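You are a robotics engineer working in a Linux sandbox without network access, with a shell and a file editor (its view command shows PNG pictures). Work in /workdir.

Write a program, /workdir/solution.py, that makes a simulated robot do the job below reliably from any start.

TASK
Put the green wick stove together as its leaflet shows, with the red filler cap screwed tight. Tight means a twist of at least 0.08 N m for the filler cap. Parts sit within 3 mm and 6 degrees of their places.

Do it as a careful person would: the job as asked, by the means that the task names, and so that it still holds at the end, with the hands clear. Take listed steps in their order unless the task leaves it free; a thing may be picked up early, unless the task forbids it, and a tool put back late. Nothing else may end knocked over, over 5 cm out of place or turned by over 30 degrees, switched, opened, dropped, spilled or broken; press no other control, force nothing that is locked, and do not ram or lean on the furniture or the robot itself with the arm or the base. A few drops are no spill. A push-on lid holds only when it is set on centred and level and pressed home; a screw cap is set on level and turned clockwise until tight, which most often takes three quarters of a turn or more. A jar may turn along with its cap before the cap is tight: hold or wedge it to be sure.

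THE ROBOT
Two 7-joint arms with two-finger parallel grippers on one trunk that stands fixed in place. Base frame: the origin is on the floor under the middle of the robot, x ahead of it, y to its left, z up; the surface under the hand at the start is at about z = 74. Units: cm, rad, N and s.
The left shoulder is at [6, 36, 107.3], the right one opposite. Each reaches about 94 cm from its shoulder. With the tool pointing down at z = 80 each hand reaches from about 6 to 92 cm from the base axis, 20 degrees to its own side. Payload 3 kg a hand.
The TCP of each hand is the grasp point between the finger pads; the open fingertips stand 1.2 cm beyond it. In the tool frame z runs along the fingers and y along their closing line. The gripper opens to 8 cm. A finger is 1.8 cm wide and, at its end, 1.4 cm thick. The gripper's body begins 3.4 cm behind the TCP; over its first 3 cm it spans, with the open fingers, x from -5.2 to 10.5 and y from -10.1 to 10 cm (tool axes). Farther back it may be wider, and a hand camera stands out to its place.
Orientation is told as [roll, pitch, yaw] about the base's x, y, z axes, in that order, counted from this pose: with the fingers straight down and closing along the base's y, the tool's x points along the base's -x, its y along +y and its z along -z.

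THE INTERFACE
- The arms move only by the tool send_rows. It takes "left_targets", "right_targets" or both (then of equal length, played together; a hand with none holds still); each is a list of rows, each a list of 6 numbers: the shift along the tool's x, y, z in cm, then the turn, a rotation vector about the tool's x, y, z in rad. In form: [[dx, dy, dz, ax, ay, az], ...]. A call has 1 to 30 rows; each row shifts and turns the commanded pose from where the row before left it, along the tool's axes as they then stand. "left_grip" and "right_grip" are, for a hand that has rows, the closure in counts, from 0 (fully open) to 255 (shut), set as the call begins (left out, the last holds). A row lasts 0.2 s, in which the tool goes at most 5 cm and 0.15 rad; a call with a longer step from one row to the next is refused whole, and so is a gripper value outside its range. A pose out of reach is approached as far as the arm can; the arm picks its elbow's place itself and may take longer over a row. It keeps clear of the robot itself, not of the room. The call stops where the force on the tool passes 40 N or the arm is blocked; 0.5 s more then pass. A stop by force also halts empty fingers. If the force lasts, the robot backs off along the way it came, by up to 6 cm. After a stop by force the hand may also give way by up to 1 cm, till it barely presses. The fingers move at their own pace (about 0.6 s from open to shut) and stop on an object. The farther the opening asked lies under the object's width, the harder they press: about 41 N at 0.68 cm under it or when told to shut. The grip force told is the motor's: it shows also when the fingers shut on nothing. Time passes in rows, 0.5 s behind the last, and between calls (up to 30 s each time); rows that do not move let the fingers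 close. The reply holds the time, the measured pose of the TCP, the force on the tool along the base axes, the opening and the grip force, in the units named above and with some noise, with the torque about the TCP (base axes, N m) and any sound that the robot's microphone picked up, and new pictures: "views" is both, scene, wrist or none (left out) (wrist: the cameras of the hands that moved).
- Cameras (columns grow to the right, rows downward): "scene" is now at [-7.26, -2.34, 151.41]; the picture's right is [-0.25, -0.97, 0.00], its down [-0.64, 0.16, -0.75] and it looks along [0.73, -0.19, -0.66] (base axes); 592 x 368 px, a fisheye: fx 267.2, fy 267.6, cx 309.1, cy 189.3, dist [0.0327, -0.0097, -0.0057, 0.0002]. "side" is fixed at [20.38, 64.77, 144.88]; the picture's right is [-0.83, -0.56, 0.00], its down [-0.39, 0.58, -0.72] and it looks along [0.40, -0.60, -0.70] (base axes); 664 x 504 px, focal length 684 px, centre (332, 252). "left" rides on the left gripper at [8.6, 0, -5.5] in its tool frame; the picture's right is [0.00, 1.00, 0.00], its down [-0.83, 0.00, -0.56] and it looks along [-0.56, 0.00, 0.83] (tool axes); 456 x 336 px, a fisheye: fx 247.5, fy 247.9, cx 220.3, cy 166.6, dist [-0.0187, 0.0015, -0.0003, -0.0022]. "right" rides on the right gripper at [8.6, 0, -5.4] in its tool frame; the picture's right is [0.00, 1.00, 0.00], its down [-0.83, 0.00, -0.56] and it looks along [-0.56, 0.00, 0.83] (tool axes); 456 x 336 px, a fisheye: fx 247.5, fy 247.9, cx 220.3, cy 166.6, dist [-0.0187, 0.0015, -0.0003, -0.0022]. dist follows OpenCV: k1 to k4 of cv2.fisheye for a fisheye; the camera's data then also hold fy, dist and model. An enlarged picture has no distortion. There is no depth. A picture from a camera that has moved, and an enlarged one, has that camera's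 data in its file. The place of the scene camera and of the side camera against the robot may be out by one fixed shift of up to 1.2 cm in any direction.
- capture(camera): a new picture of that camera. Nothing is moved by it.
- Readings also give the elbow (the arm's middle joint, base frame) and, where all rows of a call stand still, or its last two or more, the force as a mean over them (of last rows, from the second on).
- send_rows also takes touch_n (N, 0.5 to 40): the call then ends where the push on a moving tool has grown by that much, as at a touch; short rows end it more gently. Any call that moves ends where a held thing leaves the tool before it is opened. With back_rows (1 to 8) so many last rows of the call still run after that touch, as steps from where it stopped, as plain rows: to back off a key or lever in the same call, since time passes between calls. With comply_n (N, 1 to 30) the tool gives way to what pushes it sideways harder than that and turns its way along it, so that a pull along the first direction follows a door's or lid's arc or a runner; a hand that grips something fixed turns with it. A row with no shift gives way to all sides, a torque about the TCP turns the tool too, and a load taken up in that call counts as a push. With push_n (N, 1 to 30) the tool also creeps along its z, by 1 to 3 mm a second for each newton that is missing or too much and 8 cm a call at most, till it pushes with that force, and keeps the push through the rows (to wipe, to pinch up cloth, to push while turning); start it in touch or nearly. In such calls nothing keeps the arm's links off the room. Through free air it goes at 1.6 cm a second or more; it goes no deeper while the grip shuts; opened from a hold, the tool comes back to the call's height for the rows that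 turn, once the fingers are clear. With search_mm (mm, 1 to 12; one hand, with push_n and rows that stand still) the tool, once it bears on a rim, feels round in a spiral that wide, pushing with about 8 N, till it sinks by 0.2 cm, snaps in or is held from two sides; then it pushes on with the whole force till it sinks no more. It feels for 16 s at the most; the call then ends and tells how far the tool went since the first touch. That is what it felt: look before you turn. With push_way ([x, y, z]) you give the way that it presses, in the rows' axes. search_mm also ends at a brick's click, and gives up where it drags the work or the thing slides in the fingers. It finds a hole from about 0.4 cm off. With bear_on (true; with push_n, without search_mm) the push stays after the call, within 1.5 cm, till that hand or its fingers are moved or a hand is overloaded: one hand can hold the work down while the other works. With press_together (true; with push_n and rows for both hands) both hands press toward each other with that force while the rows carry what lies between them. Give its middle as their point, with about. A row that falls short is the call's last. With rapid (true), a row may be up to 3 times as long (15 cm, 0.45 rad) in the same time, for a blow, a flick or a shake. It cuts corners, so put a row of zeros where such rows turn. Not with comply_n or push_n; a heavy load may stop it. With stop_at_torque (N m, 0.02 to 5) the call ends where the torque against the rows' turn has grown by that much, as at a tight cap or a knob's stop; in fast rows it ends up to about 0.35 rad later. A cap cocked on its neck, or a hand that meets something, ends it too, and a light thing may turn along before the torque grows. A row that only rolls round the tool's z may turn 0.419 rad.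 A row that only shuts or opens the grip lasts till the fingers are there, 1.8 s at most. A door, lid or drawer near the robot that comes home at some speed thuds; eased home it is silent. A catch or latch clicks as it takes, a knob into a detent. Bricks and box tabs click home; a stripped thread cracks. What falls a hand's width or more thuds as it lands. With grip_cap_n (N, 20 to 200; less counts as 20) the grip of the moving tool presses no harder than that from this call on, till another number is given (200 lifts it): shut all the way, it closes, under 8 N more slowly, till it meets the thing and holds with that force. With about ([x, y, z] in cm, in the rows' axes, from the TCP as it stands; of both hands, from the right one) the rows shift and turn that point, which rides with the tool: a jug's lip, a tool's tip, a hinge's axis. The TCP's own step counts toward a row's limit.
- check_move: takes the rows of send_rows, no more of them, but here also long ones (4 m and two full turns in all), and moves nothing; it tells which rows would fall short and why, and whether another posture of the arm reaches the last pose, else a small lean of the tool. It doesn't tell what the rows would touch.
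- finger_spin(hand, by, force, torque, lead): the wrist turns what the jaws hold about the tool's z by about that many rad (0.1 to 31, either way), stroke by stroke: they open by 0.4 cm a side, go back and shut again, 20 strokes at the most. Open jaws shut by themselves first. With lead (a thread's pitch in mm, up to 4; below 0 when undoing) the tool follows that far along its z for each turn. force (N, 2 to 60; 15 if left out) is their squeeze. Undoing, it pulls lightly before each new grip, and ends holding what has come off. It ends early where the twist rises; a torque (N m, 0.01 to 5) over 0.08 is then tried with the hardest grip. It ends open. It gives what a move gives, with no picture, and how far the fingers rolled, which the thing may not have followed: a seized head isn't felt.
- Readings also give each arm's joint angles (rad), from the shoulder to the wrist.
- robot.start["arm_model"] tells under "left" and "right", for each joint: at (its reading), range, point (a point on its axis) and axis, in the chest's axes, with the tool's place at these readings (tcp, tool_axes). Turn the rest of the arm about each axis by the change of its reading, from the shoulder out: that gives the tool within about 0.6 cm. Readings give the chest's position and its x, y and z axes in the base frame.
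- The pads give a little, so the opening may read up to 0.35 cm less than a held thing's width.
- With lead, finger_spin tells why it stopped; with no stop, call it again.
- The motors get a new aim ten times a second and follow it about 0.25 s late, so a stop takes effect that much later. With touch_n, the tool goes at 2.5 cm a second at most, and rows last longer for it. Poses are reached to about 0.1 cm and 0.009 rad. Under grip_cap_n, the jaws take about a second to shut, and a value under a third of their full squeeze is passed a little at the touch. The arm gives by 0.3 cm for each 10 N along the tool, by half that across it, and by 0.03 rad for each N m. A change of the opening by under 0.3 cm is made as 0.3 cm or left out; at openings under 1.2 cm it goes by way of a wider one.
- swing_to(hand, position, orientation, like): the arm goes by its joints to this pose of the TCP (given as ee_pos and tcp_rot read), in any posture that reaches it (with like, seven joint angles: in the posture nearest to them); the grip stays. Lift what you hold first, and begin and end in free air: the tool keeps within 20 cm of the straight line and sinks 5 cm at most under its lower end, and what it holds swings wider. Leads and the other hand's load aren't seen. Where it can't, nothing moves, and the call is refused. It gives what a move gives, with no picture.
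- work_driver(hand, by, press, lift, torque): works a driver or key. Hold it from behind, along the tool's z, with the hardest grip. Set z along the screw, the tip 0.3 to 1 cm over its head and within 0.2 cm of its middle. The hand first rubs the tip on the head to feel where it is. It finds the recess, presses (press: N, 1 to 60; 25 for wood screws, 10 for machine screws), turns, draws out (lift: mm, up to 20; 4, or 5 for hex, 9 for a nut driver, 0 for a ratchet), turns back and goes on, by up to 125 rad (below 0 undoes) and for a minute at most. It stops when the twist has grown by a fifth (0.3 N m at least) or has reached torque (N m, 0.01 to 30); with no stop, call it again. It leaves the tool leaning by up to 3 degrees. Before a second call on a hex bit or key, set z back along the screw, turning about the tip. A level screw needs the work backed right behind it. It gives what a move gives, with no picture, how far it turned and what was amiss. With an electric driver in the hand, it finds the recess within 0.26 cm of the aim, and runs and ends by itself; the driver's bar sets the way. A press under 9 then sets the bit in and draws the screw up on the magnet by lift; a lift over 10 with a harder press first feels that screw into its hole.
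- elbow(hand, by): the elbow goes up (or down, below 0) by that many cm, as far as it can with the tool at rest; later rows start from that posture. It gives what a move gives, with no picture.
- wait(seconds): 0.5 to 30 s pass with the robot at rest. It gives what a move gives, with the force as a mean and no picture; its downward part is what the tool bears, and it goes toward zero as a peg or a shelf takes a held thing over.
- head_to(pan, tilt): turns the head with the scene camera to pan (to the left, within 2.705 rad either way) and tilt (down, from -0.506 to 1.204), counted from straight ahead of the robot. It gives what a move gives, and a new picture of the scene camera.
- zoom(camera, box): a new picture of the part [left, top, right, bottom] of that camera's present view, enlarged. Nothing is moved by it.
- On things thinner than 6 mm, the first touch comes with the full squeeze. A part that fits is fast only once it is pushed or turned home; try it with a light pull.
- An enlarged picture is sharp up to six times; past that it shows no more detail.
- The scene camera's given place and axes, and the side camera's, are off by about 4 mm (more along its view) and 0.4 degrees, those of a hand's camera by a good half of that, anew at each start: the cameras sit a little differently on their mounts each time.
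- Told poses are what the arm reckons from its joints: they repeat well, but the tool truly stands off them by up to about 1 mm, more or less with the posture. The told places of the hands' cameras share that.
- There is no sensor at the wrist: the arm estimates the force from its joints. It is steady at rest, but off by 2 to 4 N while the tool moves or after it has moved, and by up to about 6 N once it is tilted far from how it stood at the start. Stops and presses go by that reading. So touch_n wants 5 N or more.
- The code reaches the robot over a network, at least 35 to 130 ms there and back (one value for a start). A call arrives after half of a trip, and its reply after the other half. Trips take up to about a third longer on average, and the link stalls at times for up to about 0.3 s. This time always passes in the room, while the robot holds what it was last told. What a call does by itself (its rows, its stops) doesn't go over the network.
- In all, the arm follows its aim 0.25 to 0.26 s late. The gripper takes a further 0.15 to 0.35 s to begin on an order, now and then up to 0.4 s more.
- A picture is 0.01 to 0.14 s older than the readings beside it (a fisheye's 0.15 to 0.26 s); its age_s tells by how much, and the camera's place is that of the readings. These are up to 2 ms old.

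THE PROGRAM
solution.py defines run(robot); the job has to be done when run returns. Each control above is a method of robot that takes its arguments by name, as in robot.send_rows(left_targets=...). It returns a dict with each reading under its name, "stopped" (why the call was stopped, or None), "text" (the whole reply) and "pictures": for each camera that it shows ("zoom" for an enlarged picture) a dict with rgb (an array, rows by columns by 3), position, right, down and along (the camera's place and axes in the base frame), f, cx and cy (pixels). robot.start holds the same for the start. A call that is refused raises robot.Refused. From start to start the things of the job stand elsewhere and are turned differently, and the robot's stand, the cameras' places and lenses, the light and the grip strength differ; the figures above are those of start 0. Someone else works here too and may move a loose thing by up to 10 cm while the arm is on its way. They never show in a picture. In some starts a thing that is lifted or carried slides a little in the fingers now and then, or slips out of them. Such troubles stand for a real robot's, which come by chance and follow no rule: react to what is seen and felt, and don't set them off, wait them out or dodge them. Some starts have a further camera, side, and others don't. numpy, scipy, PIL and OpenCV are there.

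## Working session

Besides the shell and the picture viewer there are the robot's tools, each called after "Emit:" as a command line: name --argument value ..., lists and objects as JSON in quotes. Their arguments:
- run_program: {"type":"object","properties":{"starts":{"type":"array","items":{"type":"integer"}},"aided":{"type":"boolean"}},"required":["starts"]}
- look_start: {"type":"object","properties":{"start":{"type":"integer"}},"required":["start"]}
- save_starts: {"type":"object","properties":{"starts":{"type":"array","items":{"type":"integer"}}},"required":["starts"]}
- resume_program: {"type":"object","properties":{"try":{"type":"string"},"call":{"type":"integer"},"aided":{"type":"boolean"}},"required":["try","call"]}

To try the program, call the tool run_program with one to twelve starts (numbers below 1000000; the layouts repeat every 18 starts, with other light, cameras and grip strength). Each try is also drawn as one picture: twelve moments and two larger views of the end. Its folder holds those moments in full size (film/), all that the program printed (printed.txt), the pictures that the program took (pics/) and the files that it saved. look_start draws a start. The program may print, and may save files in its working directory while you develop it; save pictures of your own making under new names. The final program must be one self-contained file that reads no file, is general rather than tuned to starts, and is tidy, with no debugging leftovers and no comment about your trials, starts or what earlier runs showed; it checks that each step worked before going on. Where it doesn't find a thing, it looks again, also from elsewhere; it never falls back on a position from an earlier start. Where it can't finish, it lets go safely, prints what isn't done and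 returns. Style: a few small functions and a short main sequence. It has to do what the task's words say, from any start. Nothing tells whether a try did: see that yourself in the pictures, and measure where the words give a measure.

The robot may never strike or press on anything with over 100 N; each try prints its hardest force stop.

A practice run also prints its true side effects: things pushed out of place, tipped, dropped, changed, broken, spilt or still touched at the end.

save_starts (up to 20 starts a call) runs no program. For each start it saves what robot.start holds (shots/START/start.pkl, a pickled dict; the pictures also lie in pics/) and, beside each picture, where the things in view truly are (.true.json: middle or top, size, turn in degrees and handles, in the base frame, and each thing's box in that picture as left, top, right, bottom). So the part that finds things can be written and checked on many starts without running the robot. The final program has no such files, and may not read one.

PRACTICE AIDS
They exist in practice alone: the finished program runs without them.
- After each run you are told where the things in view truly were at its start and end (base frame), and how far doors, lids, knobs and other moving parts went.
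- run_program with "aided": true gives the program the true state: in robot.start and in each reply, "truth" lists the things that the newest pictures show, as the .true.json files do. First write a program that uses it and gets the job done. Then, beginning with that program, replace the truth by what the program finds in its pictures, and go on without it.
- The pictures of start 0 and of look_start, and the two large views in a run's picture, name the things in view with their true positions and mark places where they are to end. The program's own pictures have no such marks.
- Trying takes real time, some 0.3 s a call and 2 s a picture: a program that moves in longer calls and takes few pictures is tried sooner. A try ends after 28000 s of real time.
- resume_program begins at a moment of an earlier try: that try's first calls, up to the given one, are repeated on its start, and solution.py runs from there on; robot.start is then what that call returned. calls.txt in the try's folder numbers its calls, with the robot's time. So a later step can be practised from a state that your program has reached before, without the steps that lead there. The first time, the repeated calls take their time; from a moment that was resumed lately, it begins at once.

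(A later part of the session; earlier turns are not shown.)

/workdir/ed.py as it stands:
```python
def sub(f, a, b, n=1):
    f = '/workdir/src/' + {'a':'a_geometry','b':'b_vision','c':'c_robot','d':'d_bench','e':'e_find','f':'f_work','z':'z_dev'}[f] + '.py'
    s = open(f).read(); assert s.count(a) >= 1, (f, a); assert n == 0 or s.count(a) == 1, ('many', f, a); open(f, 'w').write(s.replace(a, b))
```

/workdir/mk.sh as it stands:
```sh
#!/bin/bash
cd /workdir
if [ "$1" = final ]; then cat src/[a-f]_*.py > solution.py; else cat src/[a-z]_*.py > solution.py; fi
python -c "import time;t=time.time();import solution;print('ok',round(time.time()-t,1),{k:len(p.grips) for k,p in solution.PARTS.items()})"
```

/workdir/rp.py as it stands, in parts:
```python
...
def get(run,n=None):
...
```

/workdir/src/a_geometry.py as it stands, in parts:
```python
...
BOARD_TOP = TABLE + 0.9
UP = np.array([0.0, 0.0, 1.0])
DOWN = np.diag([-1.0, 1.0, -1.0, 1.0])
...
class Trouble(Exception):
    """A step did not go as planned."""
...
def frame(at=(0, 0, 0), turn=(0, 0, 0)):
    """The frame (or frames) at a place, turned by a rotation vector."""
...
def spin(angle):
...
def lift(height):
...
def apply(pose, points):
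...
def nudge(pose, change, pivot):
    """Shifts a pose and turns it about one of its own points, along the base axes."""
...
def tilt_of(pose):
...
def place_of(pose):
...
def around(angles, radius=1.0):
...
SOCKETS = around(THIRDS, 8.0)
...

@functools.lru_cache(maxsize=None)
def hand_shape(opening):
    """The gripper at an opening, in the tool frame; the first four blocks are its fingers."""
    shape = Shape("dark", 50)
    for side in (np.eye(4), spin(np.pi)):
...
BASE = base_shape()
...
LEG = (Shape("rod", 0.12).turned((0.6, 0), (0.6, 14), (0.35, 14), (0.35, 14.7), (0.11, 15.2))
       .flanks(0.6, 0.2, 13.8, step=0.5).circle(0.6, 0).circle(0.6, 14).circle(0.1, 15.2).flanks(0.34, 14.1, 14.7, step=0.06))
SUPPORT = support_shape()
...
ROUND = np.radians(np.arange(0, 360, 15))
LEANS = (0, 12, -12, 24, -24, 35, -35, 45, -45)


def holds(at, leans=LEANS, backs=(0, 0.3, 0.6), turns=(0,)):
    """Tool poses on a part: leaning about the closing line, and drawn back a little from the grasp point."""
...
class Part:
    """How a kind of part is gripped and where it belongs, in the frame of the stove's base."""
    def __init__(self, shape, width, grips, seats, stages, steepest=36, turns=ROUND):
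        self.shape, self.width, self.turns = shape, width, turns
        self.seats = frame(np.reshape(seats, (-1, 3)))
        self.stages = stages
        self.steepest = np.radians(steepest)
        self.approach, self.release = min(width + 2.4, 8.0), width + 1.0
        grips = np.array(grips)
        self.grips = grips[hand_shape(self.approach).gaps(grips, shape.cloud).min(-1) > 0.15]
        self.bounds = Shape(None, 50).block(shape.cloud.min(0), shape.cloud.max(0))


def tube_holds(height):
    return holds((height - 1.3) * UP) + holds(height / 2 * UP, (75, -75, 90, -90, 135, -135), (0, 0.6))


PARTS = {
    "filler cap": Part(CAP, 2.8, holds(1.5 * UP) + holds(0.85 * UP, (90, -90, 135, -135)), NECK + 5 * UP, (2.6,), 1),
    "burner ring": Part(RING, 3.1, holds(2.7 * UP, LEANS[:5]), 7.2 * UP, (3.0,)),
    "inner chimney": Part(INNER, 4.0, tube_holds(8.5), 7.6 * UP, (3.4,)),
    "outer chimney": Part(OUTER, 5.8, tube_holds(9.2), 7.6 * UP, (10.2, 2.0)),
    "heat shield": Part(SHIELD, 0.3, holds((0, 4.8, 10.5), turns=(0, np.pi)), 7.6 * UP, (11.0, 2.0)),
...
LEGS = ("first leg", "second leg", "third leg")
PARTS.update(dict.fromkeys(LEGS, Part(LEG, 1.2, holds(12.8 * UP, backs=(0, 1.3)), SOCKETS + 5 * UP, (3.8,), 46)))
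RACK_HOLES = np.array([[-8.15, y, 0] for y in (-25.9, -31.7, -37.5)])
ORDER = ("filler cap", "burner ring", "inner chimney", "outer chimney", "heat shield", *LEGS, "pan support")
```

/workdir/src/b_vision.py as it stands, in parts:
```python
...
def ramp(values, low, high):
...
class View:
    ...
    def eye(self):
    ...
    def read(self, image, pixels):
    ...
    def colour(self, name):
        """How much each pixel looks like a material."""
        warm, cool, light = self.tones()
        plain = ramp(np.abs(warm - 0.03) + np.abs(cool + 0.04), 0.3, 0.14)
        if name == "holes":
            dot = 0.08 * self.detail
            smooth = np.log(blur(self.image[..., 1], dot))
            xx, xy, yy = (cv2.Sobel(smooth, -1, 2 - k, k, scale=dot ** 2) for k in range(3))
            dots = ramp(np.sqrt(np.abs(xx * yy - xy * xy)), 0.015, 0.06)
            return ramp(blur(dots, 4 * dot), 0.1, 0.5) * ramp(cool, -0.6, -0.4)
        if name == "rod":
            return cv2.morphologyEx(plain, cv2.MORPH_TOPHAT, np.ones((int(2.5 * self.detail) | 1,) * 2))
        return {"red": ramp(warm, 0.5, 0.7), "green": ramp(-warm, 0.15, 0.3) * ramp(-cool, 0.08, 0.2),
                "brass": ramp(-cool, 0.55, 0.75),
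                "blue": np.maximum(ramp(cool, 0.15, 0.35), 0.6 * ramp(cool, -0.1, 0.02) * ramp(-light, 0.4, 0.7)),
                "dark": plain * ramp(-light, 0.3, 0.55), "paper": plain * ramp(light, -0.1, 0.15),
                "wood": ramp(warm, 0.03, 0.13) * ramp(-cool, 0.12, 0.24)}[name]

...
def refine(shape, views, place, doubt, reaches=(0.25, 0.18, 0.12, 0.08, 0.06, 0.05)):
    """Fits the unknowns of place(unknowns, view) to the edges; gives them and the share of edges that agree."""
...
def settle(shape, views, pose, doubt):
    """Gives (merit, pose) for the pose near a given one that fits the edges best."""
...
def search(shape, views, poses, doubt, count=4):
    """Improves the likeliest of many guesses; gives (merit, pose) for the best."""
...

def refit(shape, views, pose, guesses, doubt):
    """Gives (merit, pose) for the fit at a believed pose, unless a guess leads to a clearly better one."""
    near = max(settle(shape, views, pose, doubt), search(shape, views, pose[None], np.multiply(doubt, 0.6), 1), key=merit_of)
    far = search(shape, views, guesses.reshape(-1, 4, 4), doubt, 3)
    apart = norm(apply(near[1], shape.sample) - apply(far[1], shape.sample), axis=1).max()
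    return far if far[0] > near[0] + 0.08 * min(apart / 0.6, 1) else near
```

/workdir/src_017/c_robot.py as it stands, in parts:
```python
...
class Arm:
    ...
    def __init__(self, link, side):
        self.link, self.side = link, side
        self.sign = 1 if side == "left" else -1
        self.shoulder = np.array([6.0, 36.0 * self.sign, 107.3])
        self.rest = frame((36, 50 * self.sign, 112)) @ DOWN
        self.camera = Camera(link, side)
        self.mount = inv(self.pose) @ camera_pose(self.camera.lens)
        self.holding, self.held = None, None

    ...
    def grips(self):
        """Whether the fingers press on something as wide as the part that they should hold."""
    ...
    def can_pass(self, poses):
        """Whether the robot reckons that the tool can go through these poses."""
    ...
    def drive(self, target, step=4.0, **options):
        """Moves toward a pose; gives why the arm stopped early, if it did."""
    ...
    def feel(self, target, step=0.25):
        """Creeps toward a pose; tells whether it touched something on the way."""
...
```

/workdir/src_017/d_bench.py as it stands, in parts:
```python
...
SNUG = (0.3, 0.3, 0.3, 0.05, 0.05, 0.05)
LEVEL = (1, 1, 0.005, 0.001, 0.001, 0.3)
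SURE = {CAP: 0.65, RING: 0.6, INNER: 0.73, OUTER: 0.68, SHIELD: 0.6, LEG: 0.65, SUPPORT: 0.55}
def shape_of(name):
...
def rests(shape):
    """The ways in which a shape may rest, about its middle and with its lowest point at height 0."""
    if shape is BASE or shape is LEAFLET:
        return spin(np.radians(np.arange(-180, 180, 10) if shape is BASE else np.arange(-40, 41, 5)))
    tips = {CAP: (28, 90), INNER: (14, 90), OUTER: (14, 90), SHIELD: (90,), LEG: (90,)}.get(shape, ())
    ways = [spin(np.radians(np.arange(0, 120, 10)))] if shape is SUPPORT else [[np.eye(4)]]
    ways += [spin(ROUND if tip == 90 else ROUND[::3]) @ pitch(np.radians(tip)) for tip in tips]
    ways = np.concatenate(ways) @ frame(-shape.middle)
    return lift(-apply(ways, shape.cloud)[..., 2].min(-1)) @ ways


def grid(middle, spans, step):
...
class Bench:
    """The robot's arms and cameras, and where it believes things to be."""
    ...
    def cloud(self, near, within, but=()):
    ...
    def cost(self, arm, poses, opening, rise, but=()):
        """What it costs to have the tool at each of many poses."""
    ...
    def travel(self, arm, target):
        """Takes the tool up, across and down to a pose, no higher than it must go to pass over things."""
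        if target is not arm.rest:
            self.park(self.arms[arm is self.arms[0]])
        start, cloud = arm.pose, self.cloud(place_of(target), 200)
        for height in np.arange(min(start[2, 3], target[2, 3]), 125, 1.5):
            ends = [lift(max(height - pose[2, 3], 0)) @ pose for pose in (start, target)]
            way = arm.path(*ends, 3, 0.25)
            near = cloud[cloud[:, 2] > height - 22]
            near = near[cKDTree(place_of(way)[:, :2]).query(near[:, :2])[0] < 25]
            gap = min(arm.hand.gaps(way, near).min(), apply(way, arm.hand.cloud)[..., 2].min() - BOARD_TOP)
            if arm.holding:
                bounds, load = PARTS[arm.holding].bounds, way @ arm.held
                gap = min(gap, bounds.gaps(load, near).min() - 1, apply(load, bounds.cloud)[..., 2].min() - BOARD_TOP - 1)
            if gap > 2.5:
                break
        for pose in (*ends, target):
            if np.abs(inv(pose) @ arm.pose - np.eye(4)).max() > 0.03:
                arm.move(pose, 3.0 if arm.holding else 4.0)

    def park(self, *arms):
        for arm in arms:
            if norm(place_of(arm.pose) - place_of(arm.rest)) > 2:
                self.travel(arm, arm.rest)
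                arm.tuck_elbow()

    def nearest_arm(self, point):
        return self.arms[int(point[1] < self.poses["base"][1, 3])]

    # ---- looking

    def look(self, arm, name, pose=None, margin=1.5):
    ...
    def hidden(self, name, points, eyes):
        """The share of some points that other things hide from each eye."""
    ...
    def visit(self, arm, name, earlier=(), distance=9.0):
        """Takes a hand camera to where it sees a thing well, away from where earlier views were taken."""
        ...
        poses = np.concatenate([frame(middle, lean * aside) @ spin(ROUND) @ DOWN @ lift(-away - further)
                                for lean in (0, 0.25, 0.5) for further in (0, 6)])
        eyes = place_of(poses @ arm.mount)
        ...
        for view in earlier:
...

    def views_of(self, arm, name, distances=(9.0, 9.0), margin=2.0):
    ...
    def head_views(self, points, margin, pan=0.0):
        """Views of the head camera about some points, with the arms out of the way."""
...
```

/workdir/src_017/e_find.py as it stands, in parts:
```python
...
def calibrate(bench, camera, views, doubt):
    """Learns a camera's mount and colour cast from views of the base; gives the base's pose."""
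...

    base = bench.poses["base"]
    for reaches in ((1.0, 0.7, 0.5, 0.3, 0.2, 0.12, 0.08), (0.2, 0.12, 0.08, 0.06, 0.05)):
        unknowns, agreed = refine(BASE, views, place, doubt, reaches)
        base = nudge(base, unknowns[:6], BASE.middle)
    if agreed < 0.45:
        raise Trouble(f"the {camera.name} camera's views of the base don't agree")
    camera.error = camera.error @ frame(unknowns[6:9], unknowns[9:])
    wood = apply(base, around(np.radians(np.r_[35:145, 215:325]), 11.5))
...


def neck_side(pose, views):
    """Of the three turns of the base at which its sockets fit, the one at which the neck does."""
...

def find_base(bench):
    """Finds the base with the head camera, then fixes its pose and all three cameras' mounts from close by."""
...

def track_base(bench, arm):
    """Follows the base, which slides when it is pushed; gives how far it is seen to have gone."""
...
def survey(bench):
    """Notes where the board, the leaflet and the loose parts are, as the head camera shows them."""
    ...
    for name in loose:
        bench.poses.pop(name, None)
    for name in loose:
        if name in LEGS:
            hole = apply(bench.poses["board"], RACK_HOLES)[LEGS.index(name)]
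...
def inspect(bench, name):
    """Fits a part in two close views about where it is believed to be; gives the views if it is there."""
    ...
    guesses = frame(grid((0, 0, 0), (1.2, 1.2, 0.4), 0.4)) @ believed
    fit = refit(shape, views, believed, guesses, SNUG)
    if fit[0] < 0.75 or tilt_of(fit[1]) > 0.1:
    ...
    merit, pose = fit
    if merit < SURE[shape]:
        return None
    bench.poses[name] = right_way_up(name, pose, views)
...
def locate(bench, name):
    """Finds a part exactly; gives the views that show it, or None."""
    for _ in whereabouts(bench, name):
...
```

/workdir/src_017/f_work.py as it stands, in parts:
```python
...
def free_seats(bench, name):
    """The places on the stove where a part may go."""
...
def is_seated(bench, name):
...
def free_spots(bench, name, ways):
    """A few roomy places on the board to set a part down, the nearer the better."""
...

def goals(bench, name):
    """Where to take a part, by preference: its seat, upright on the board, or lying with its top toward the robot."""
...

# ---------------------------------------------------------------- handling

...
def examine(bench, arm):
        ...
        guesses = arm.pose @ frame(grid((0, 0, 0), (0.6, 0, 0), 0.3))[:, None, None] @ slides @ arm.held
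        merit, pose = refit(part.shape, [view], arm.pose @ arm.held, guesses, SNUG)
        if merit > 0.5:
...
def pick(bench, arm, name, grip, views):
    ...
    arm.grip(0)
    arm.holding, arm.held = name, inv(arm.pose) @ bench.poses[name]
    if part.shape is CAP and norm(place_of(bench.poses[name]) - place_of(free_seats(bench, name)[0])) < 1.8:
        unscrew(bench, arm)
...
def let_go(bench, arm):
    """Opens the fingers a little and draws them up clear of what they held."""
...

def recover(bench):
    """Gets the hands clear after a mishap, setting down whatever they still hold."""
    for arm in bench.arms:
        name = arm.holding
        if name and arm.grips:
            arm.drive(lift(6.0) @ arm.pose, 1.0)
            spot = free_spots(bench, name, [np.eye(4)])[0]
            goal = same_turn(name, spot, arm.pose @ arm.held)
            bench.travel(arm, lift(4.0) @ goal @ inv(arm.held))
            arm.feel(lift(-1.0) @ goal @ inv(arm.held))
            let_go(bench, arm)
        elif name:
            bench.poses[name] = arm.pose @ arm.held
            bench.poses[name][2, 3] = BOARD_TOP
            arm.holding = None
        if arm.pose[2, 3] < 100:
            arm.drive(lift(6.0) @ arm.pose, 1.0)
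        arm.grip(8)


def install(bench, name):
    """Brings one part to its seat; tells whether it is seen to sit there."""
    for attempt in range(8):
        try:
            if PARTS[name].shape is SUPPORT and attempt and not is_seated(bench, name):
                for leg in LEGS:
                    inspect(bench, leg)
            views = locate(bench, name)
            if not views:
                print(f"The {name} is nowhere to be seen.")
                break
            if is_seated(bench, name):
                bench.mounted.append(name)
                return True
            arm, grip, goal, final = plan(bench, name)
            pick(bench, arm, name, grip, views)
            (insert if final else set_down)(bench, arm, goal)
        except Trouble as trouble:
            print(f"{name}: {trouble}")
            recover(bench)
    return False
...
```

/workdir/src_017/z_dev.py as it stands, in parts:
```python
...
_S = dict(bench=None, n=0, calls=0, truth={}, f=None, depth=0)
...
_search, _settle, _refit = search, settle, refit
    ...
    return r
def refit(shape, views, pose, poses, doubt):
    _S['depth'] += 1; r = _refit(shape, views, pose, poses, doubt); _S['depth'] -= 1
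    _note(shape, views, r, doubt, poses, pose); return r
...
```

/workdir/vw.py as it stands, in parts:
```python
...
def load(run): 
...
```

View /tmp/a.png

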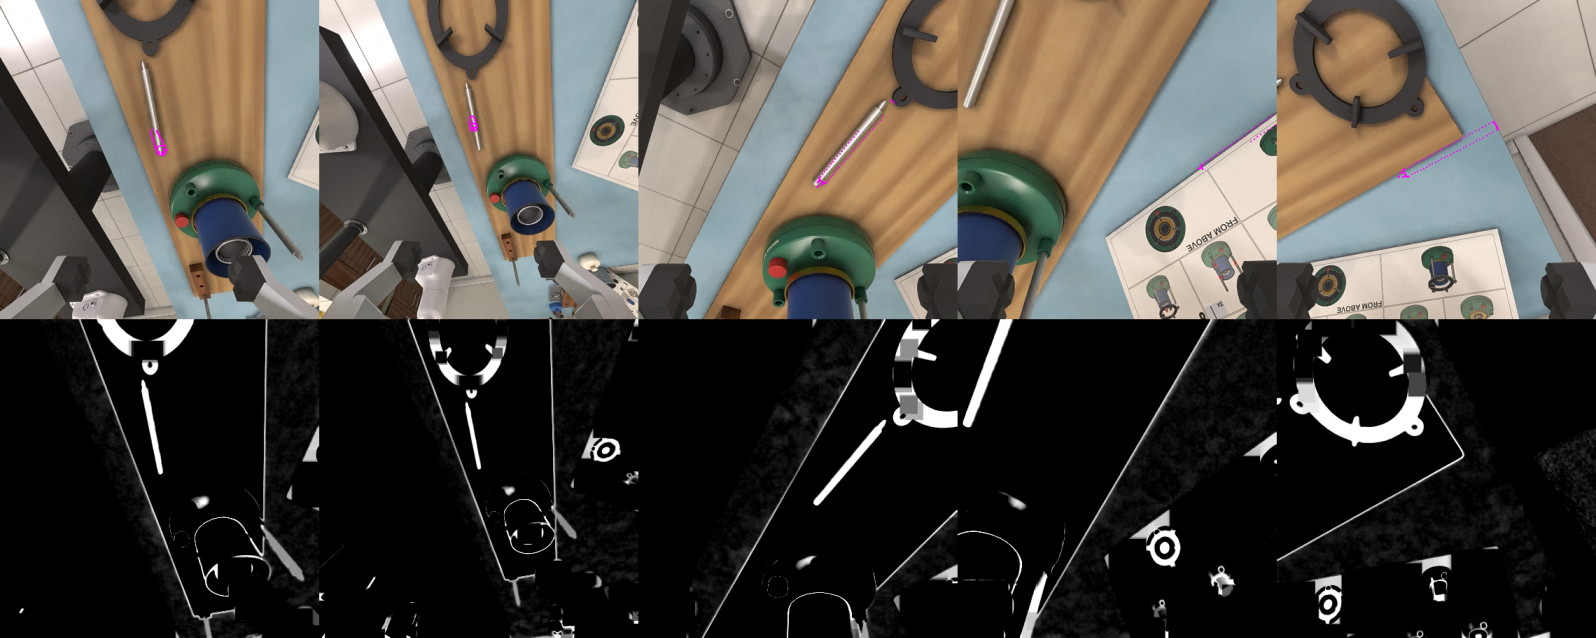

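```bash
cd /workdir && python - <<'EOF'
from ed import sub
# ---- vision
sub('b','''            return cv2.morphologyEx(plain, cv2.MORPH_TOPHAT, np.ones((int(2.5 * self.detail) | 1,) * 2))
''','''            wide, narrow = (cv2.morphologyEx(plain, cv2.MORPH_OPEN, np.ones((int(width * self.detail) | 1,) * 2)) for width in (2.5, 0.5))
            return narrow - wide
''')
sub('b','''def refit(shape, views, pose, guesses, doubt):
    """Gives (merit, pose) for the fit at a believed pose, unless a guess leads to a clearly better one."""
    near = max(settle(shape, views, pose, doubt), search(shape, views, pose[None], np.multiply(doubt, 0.6), 1), key=merit_of)
    far = search(shape, views, guesses.reshape(-1, 4, 4), doubt, 3)
''','''def refit(shape, views, pose, guesses, doubt, heights=()):
    """Gives (merit, pose) for the fit at a believed pose, unless a guess or another height is clearly better."""
    near = max(settle(shape, views, pose, doubt), search(shape, views, pose[None], np.multiply(doubt, 0.6), 1), key=merit_of)
    others = [settle(shape, views, lift(height) @ pose, doubt) for height in heights]
    far = max([search(shape, views, guesses.reshape(-1, 4, 4), doubt, 3), *others], key=merit_of)
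''')
# ---- geometry
sub('a','''def tube_holds(height):
    return holds((height - 1.3) * UP) + holds(height / 2 * UP, (75, -75, 90, -90, 135, -135), (0, 0.6))
''','''def tube_holds(height):
    by_top = holds((height - 2.0) * UP, backs=(0, 0.5)) + holds((height - 1.3) * UP, backs=(0, 0.6))
    return by_top + holds(height / 2 * UP, STEEP_LEANS, (0, 0.6))
''')
sub('a','''LEANS = (0, 12, -12, 24, -24, 35, -35, 45, -45)
''','''LEANS = (0, 12, -12, 24, -24, 35, -35, 45, -45)
STEEP_LEANS = (60, -60, 72, -72, 90, -90, 112, -112, 135, -135)
''')
sub('a','holds(0.85 * UP, (90, -90, 135, -135))','holds(0.85 * UP, STEEP_LEANS, (0.3, 0.6, 0.9))')
sub('a','''PARTS.update(dict.fromkeys(LEGS, Part(LEG, 1.2, holds(12.8 * UP, backs=(0, 1.3)), SOCKETS + 5 * UP, (3.8,), 46)))
''','''LEG_HOLDS = holds(12.4 * UP, backs=(0, 0.5)) + holds(12 * UP, (45, -45), (1.52,)) + holds(7 * UP, STEEP_LEANS, (0.8,))
PARTS.update(dict.fromkeys(LEGS, Part(LEG, 1.2, LEG_HOLDS, SOCKETS + 5 * UP, (3.8,), 46)))
''')
# ---- bench
sub('d','''    ways = [spin(np.radians(np.arange(0, 120, 10)))] if shape is SUPPORT else [[np.eye(4)]]
''','''    ways = [spin(np.radians(np.arange(0, 120, 10)))] if shape is SUPPORT else [] if shape is LEG else [[np.eye(4)]]
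''')
sub('d','for lean in (0, 0.25, 0.5) for further in (0, 6)])','for lean in (-0.35, 0, 0.25, 0.5) for further in (0, 6)])')
# ---- finding
sub('e','''    for reaches in ((1.0, 0.7, 0.5, 0.3, 0.2, 0.12, 0.08), (0.2, 0.12, 0.08, 0.06, 0.05)):
        unknowns, agreed = refine(BASE, views, place, doubt, reaches)
        base = nudge(base, unknowns[:6], BASE.middle)
    if agreed < 0.45:
        raise Trouble(f"the {camera.name} camera's views of the base don't agree")
''','''    fits = [refine(BASE, views, place, doubt, np.geomspace(reach, 0.05, 14)) for reach in (0.6, 1.0, 1.8)]
    unknowns, agreed = max(fits, key=lambda fit: fit[1])
    if agreed < 0.6:
        raise Trouble(f"the {camera.name} camera's views of the base don't agree")
    base = nudge(base, unknowns[:6], BASE.middle)
''')
s=open('src/e_find.py').read()
a=s.index('def find_base'); b=s.index('def track_base')
s=s[:a]+'''def glimpse_base(bench, near, pan):
    """The base's pose in a close view of the head camera, and that view."""
    views = bench.head_views([place_of(near) + BASE.middle], 15, pan)
    merit, pose = search(BASE, views, bench.guesses("base", place_of(near), (3, 3), 0.6), LEVEL)
    if merit < 0.5:
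        raise Trouble("the base is not in view")
    return neck_side(pose, views), views[0]


def find_base(bench, pan):
    """Finds the base with the head camera, then fixes its pose and all three cameras' mounts from close by."""
    middle = around(np.array(pan), 58.0) + BOARD_TOP * UP
    rough = search(BASE, bench.head_views([middle], 55, pan), bench.guesses("base", middle, (36, 40), 2.0), LEVEL)[1]
    bench.poses["base"] = glimpse_base(bench, rough, pan)[0]
    for arm in bench.arms[::-1]:
        views = bench.views_of(arm, "base", (9.0, 15.0, 9.0), 3.0)
        guesses = frame(grid((0, 0, 0), (3, 3, 0), 0.5)) @ bench.poses["base"]
        bench.poses["base"] = neck_side(search(BASE, views, guesses, LEVEL)[1], views)
        bench.poses["base"] = calibrate(bench, arm.camera, views, (*LEVEL, 0.25, 0.25, 0.4, 0.005, 0.005, 0.005))
    seen, view = glimpse_base(bench, bench.poses["base"], 0.0)
    shift = inv(view.pose) @ frame(place_of(bench.poses["base"]) - place_of(seen)) @ view.pose
    bench.head.error, view.pose = bench.head.error @ shift, view.pose @ shift
    calibrate(bench, bench.head, [view], (1e-4,) * 6 + (0.8, 0.8, 0.8, 0.005, 0.005, 0.005))


'''+s[b:]
open('src/e_find.py','w').write(s)
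sub('e','fit = refit(shape, views, believed, guesses, SNUG)','fit = refit(shape, views, believed, guesses, SNUG, np.arange(0.4, 3.1, 0.4))')
sub('e','''    if merit < SURE[shape]:
        return None''','''    if merit < SURE[shape] - 0.08 * (tilt_of(pose) > 0.8):
        return None''')
sub('z','''def refit(shape, views, pose, poses, doubt):
    _S['depth'] += 1; r = _refit(shape, views, pose, poses, doubt)''','''def refit(shape, views, pose, poses, doubt, *a):
    _S['depth'] += 1; r = _refit(shape, views, pose, poses, doubt, *a)''')
EOF
python t13.py; cat > t14.py <<'EOF'
from rp import *
for f in sorted(glob.glob('runs/017*/o/002.pkl')):
    d=get(f); v=d['views'][0]; base=d['pose']
    def place(unknowns, view):
        seen = view.pose @ inv(frame(unknowns[:, 6:9], unknowns[:, 9:])) @ inv(view.pose)
        return seen @ nudge(base, unknowns[:, :6], BASE.middle)
    print(f,[round(refine(BASE,[v],place,(1e-4,) * 6 + (0.8, 0.8, 0.8, 0.005, 0.005, 0.005),np.geomspace(r,.05,14))[1],2) for r in (.6,1,1.8)])
EOF
python t14.py
```

```text
101 0.5 [41.76 24.91 75.56] [-0.1  -0.99 -0.03] 0.77 0.4s
102 0.49 [41.12 25.13 75.15] [ 0.06  1.   -0.08] 0.66 0.3s
111 0.56 [42.07 25.21 75.36] [-0.11 -0.99  0.1 ] 0.7 0.3s
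112 0.56 [74.85 31.61 74.82] [-0.18 -0.97 -0.14] 0.23 0.3s
117 0.29 [51.1  44.24 75.75] [ 0.02 -1.    0.06] 0.66 0.3s
runs/017_start0/o/002.pkl [0.84, 0.84, 0.84]
runs/017_start1/o/002.pkl [0.86, 0.86, 0.86]
runs/017_start10/o/002.pkl [0.84, 0.84, 0.84]
runs/017_start11/o/002.pkl [0.85, 0.86, 0.85]
runs/017_start13/o/002.pkl [0.86, 0.86, 0.86]
runs/017_start16/o/002.pkl [0.87, 0.87, 0.87]
runs/017_start4/o/002.pkl [0.87, 0.87, 0.88]
runs/017_start5/o/002.pkl [0.79, 0.79, 0.79]
runs/017_start6/o/002.pkl [0.84, 0.84, 0.84]
runs/017_start7/o/002.pkl [0.88, 0.88, 0.88]
runs/017_start8/o/002.pkl [0.88, 0.88, 0.88]
runs/017_start9/o/002.pkl [0.83, 0.83, 0.83]
```

View /tmp/a.png

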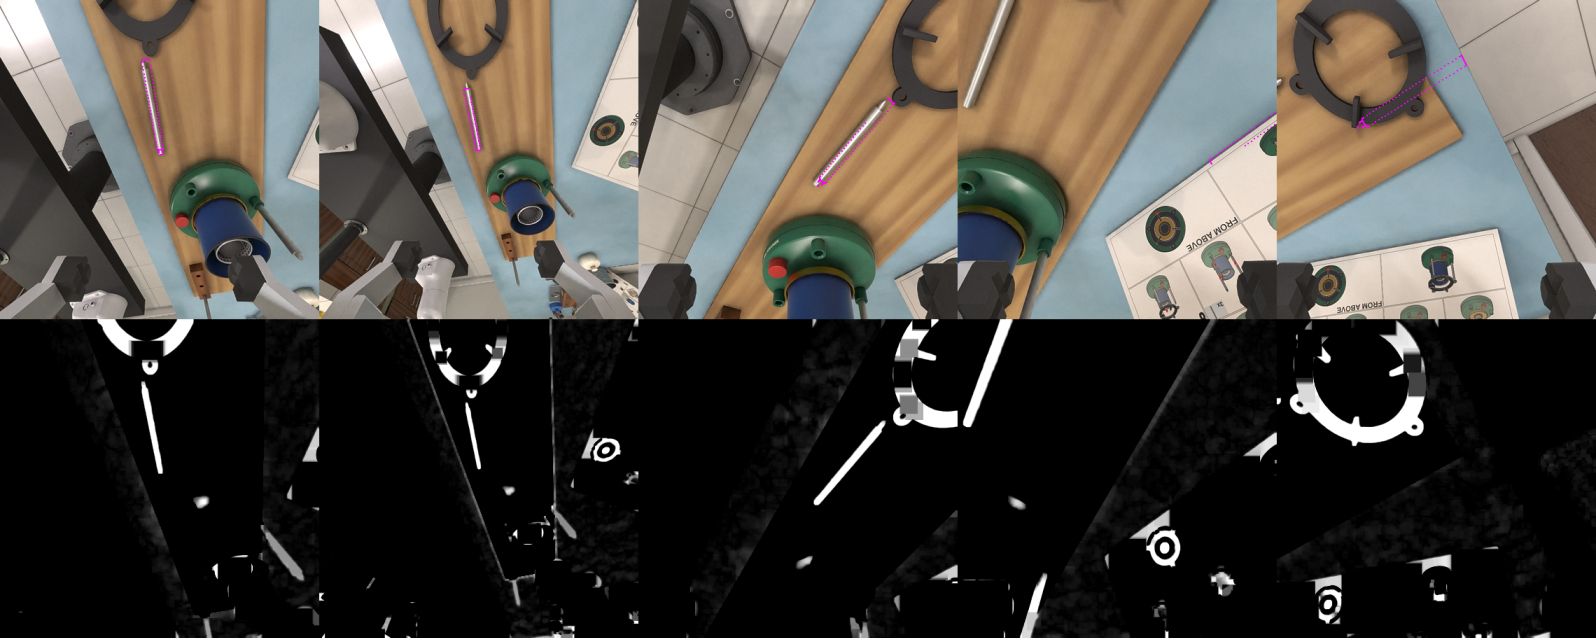

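```bash
cd /workdir && python - <<'EOF'
from ed import sub
sub('b','            return narrow - wide\n','            return ramp(narrow - wide, 0.25, 0.6)\n')
sub('d','''@functools.lru_cache(maxsize=None)
def rests(shape):
    """The ways in which a shape may rest, about its middle and with its lowest point at height 0."""
''','''def grounded(shape, poses):
    """Poses shifted so that the shape's middle is over the origin and its lowest point at height 0."""
    poses = frame(-place_of(poses)) @ poses @ frame(-shape.middle)
    return lift(-apply(poses, shape.cloud)[..., 2].min(-1)) @ poses


@functools.lru_cache(maxsize=None)
def rests(shape):
    """The ways in which a shape may rest on the origin."""
''')
sub('d','''    ways = np.concatenate(ways) @ frame(-shape.middle)
    return lift(-apply(ways, shape.cloud)[..., 2].min(-1)) @ ways
''','''    return grounded(shape, np.concatenate(ways))
''')
sub('c','self.holding, self.held = None, None','self.holding = self.held = self.source = None')
sub('a','''        self.bounds =''','''        drawn_back = place_of(self.grips) - place_of(grips[0])
        self.shallowness = np.maximum(drawn_back[:, 2], 0) + norm(drawn_back[:, :2], axis=1)
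        self.leans = tilt_of(self.grips @ DOWN)
        self.bounds =''')
s=open('src/f_work.py').read()
a=s.index('def goals'); b=s.index('# ---------------------------------------------------------------- handling')
s=s[:a]+'''def handy_lies(bench, name):
    """Places to lay a part from which a hand can take it by its top and stand it up, the easiest first."""
    part = PARTS[name]
    lying = rests(part.shape)[np.abs(rests(part.shape)[:, 2, 2]) < 0.1]
    spots = np.reshape(free_spots(bench, name, lying), (-1, len(lying), 4, 4))
    by_top = spin(np.array([0, np.pi]))[:, None] @ part.grips[np.abs(part.leans - np.pi / 4) < 0.01]
    costs = np.array([[bench.cost(arm, ways[:, None, None] @ by_top, part.approach, 10.0, but=(name,)).min((1, 2))
                       for arm in bench.arms] for ways in spots]).min(1).ravel()
    return [spots.reshape(-1, 4, 4)[k] for k in np.argsort(costs)[:10] if costs[k] < costs.min() + 0.4]


def goals(bench, name):
    """Where to take a part, by preference: to its seat, upright onto the board, or to a handier place."""
    shape, pose = shape_of(name), bench.poses[name]
    yield free_seats(bench, name)[:1], True
    if shape is not LEG:
        yield free_spots(bench, name, [np.eye(4)]), False
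    if tilt_of(pose) > 0.8:
        yield handy_lies(bench, name), False
    elif shape is not LEG:
        yield free_spots(bench, name, [grounded(shape, pose)]), False


def transfers(bench, arm, name, places, final):
    """The cheapest ways for an arm to bring a part to one of some places: tool poses at both ends, and the rise there."""
    part, pose = PARTS[name], bench.poses[name]
    picks = pose @ spin(part.turns)[:, None] @ part.grips
    taking = bench.cost(arm, picks, part.approach, 10.0, but=(name,)) + part.shallowness
    if tilt_of(pose) > 0.1:
        taking += 4 * np.abs(picks[..., 2, 1])
    usable = np.isfinite(taking.min(0)) & (part.leans < (part.steepest if final else np.inf))
    picks, taking = picks[:, usable], taking[:, usable]
    rise = max(part.stages[0], 17.0 * (name in LEGS)) + 3 if final else 8.0
    options = []
    for goal in places if usable.any() else ():
        sets = goal @ spin(part.turns)[:, None] @ part.grips[usable]
        setting = bench.cost(arm, sets, part.release, rise, but=(name,))
        rim = apply(goal, around(ROUND, part.shape.cloud[:, 0].max()) + 2.5 * UP)
        setting += 3 * bench.hidden(name, rim, place_of(sets @ arm.mount).reshape(-1, 3)).reshape(setting.shape)
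        options += [(taking[a, k] + setting[b, k], picks[a, k], sets[b, k]) for k in range(usable.sum())
                    for a in np.argsort(taking[:, k])[:2] for b in np.argsort(setting[:, k])[:2]]
    return [(start, end, rise) for cost, start, end in sorted(options, key=lambda option: option[0])[:25] if cost < np.inf]


def plan(bench, name):
    """Chooses an arm, a grip and a goal; gives the arm, the tool's pose on the part, the goal and whether it is the seat."""
    pose = bench.poses[name]
    if PARTS[name].turns is ROUND:
        pose = bench.poses[name] = pose @ spin(np.arctan2(pose[2, 1], pose[2, 0]))
    nearest = bench.nearest_arm(bench.middle(name))
    for places, final in goals(bench, name):
        for arm in (nearest, bench.other_arm(nearest)):
            for start, end, rise in transfers(bench, arm, name, places, final):
                if norm(place_of(arm.pose) - place_of(start)) > 35:
                    bench.visit(arm, name)
                if arm.can_pass([lift(10.0) @ start, start, lift(10.0) @ start, lift(rise) @ end, end]):
                    grip = inv(pose) @ start
                    return arm, grip, end @ inv(grip), final
    raise Trouble(f"there is no way to take the {name}")


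'''+s[b:]
open('src/f_work.py','w').write(s)
sub('d','self.park(self.arms[arm is self.arms[0]])','self.park(self.other_arm(arm))')
sub('d','''    # ---- looking
''','''    def other_arm(self, arm):
        return self.arms[arm is self.arms[0]]

    # ---- looking
''')
sub('f','merit, pose = refit(part.shape, [view], arm.pose @ arm.held, guesses, SNUG)','merit, pose = refit(part.shape, [view], arm.pose @ arm.held, guesses, SNUG, -np.arange(0.4, 3.1, 0.4))')
sub('f','''    arm.holding, arm.held = name, inv(arm.pose) @ bench.poses[name]
''','''    arm.holding, arm.held, arm.source = name, inv(arm.pose) @ bench.poses[name], bench.poses[name]
''')
s=open('src/f_work.py').read()
a=s.index('def recover')
s=s[:a]+'''def recover(bench):
    """Gets the hands clear after a mishap; a leg goes back where it was, any other part onto the board."""
    for arm in bench.arms:
        name = arm.holding
        if name and arm.grips:
            arm.drive(lift(6.0) @ arm.pose, 1.0)
            goal = arm.source if name in LEGS else free_spots(bench, name, [grounded(shape_of(name), arm.pose @ arm.held)])[0]
            bench.travel(arm, lift(4.0) @ goal @ inv(arm.held))
            arm.feel(lift(-1.0) @ goal @ inv(arm.held))
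            let_go(bench, arm)
        elif name:
            bench.poses[name] = arm.pose @ arm.held
            bench.poses[name][2, 3] = arm.source[2, 3]
            arm.holding = None
        if arm.pose[2, 3] < 100:
            arm.drive(lift(6.0) @ arm.pose, 1.0)
        arm.grip(8)


# ---------------------------------------------------------------- the job

def prepare(bench, attempt):
    find_base(bench, (0.0, 0.5, -0.5)[attempt % 3])
    survey(bench)
    return True


def advance(bench, attempt, name):
    """Looks at a part; tells whether it sits in its place, and otherwise takes it there or a step nearer."""
    if PARTS[name].shape is SUPPORT and attempt and not is_seated(bench, name):
        for leg in LEGS:
            inspect(bench, leg)
    views = locate(bench, name)
    if is_seated(bench, name):
        bench.mounted.append(name)
        return True
    arm, grip, goal, final = plan(bench, name)
    pick(bench, arm, name, grip, views)
    (insert if final else set_down)(bench, arm, goal)
    return False


def withdraw(bench, attempt):
    bench.park(*bench.arms)
    return True


def persist(bench, attempts, step, *arguments):
    """Repeats a step till it tells that it is done, clearing the hands after any trouble."""
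    troubled = False
    for attempt in range(attempts):
        try:
            if troubled or any(arm.holding for arm in bench.arms):
                recover(bench)
            troubled = False
            if step(bench, attempt, *arguments):
                return True
        except Trouble as trouble:
            print(f"Trouble: {trouble}.")
            troubled = True
    return False


def run(robot):
    bench = Bench(robot)
    if persist(bench, 4, prepare):
        for name in ORDER:
            if not persist(bench, 14, advance, name):
                break
    persist(bench, 3, withdraw)
    missing = [name for name in ORDER if name not in bench.mounted]
    print("Not done: " + ", ".join(missing) if missing else "The stove is assembled.")
'''
open('src/f_work.py','w').write(s)
sub('e','''    """Finds a part exactly; gives the views that show it, or None."""''','''    """Finds a part exactly; gives the views that show it."""''')
sub('e','''    bench.poses.pop(name, None)
    return None
''','''    bench.poses.pop(name, None)
    raise Trouble(f"the {name} is nowhere to be seen")
''')
sub('f','''    if PARTS[name].shape is SUPPORT and attempt and not is_seated(bench, name):
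''','''    if PARTS[name].shape is SUPPORT and attempt and name in bench.poses and not is_seated(bench, name):
''')
EOF
./mk.sh; python t13.py; python t8.py 016_start12 017_start0 017_start1 017_start16 | grep "('LEG"; ls shots/5 shots/5/pics; python - <<'EOF'
import json
print(json.load(open('/workdir/shots/5/pics/000_scene.true.json')))
EOF
```

```text
ok 0.4 {'filler cap': 57, 'burner ring': 15, 'inner chimney': 50, 'outer chimney': 42, 'heat shield': 54, 'pan support': 26, 'first leg': 29, 'second leg': 29, 'third leg': 29}
101 0.51 [41.76 24.95 75.52] [-0.1 -1.  -0. ] 0.79 0.3s
102 0.51 [41.74 24.86 75.54] [-0.1  -0.99 -0.05] 0.78 0.3s
111 0.58 [41.98 25.25 75.58] [-0.11 -0.99  0.1 ] 0.72 0.4s
112 0.58 [74.59 29.83 74.49] [0.22 0.97 0.08] 0.26 0.3s
117 0.32 [51.48 44.26 75.35] [ 0.05 -1.    0.01] 0.71 0.4s
('LEG', 'conf', True) 38 [0.37 0.65 0.77 0.8  0.81]
('LEG', 'hand', False) 18 [0.58 0.59 0.62 0.63 0.64]
('LEG', 'hand', True) 53 [0.34 0.49 0.75 0.81 0.83]
('LEG', 'lying', False) 14 [0.1  0.1  0.52 0.63 0.63]
('LEG', 'stove', True) 18 [0.7  0.74 0.82 0.84 0.86]
('LEG', 'table', False) 5 [0.15 0.15 0.35 0.52 0.52]
('LEG', 'table', True) 20 [0.75 0.75 0.82 0.86 0.87]
shots/5:
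pics
start.pkl

shots/5/pics:
000_left.json
000_left.png
000_left.true.json
000_right.json
000_right.png
000_right.true.json
000_scene.json
000_scene.png
000_scene.true.json
000_side.json
000_side.png
000_side.true.json
{'time_s': 0.0, 'things': [{'name': 'stove base', 'centre': [77.6, 1.3, 79.3], 'size': [19.0, 19.0, 8.8], 'yaw': -92.0, 'tilt': 0, 'foot_top_z': [74.9, 83.7], 'box': [313, 120, 360, 162]}, {'name': 'burner ring', 'centre': [73.6, 17.9, 76.1], 'size': [11.0, 11.0, 2.4], 'yaw': -92.0, 'tilt': 0, 'foot_top_z': [74.9, 77.3], 'box': [281, 140, 308, 159]}, {'name': 'inner chimney', 'centre': [71.0, -16.2, 79.1], 'size': [4.0, 4.0, 8.5], 'yaw': -148.0, 'tilt': 0, 'foot_top_z': [74.9, 83.4], 'box': [373, 143, 386, 166]}, {'name': 'outer chimney', 'centre': [82.3, -17.4, 79.5], 'size': [5.8, 5.7, 9.2], 'yaw': -134.0, 'tilt': 0, 'foot_top_z': [74.9, 84.1], 'box': [372, 123, 389, 147]}, {'name': 'heat shield', 'centre': [85.0, -31.4, 80.1], 'size': [10.0, 10.0, 10.4], 'yaw': 134.0, 'tilt': 0, 'foot_top_z': [74.9, 85.3], 'box': [397, 117, 426, 151]}, {'name': 'stove leg', 'centre': [68.8, -24.5, 82.5], 'size': [1.2, 1.2, 15.2], 'yaw': -92.0, 'tilt': 0, 'foot_top_z': [74.9, 90.1], 'box': [397, 138, 408, 164]}, {'name': 'stove leg', 'centre': [68.7, -30.3, 82.5], 'size': [1.2, 1.2, 15.2], 'yaw': -92.0, 'tilt': 0, 'foot_top_z': [74.9, 90.1], 'box': [411, 140, 424, 165]}, {'name': 'stove leg', 'centre': [68.5, -36.1, 82.5], 'size': [1.2, 1.2, 15.2], 'yaw': -92.0, 'tilt': 0, 'foot_top_z': [74.9, 90.1], 'box': [425, 143, 437, 168]}, {'name': 'pan support', 'centre': [75.2, 40.1, 76.1], 'size': [16.3, 16.6, 2.4], 'yaw': -65.0, 'tilt': 0, 'foot_top_z': [74.9, 77.3], 'box': [227, 130, 265, 157]}, {'name': 'filler cap', 'centre': [91.2, 17.8, 75.4], 'size': [2.9, 2.9, 1.7], 'yaw':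 -31.0, 'tilt': 27, 'foot_top_z': [73.8, 77.0]}]}
```

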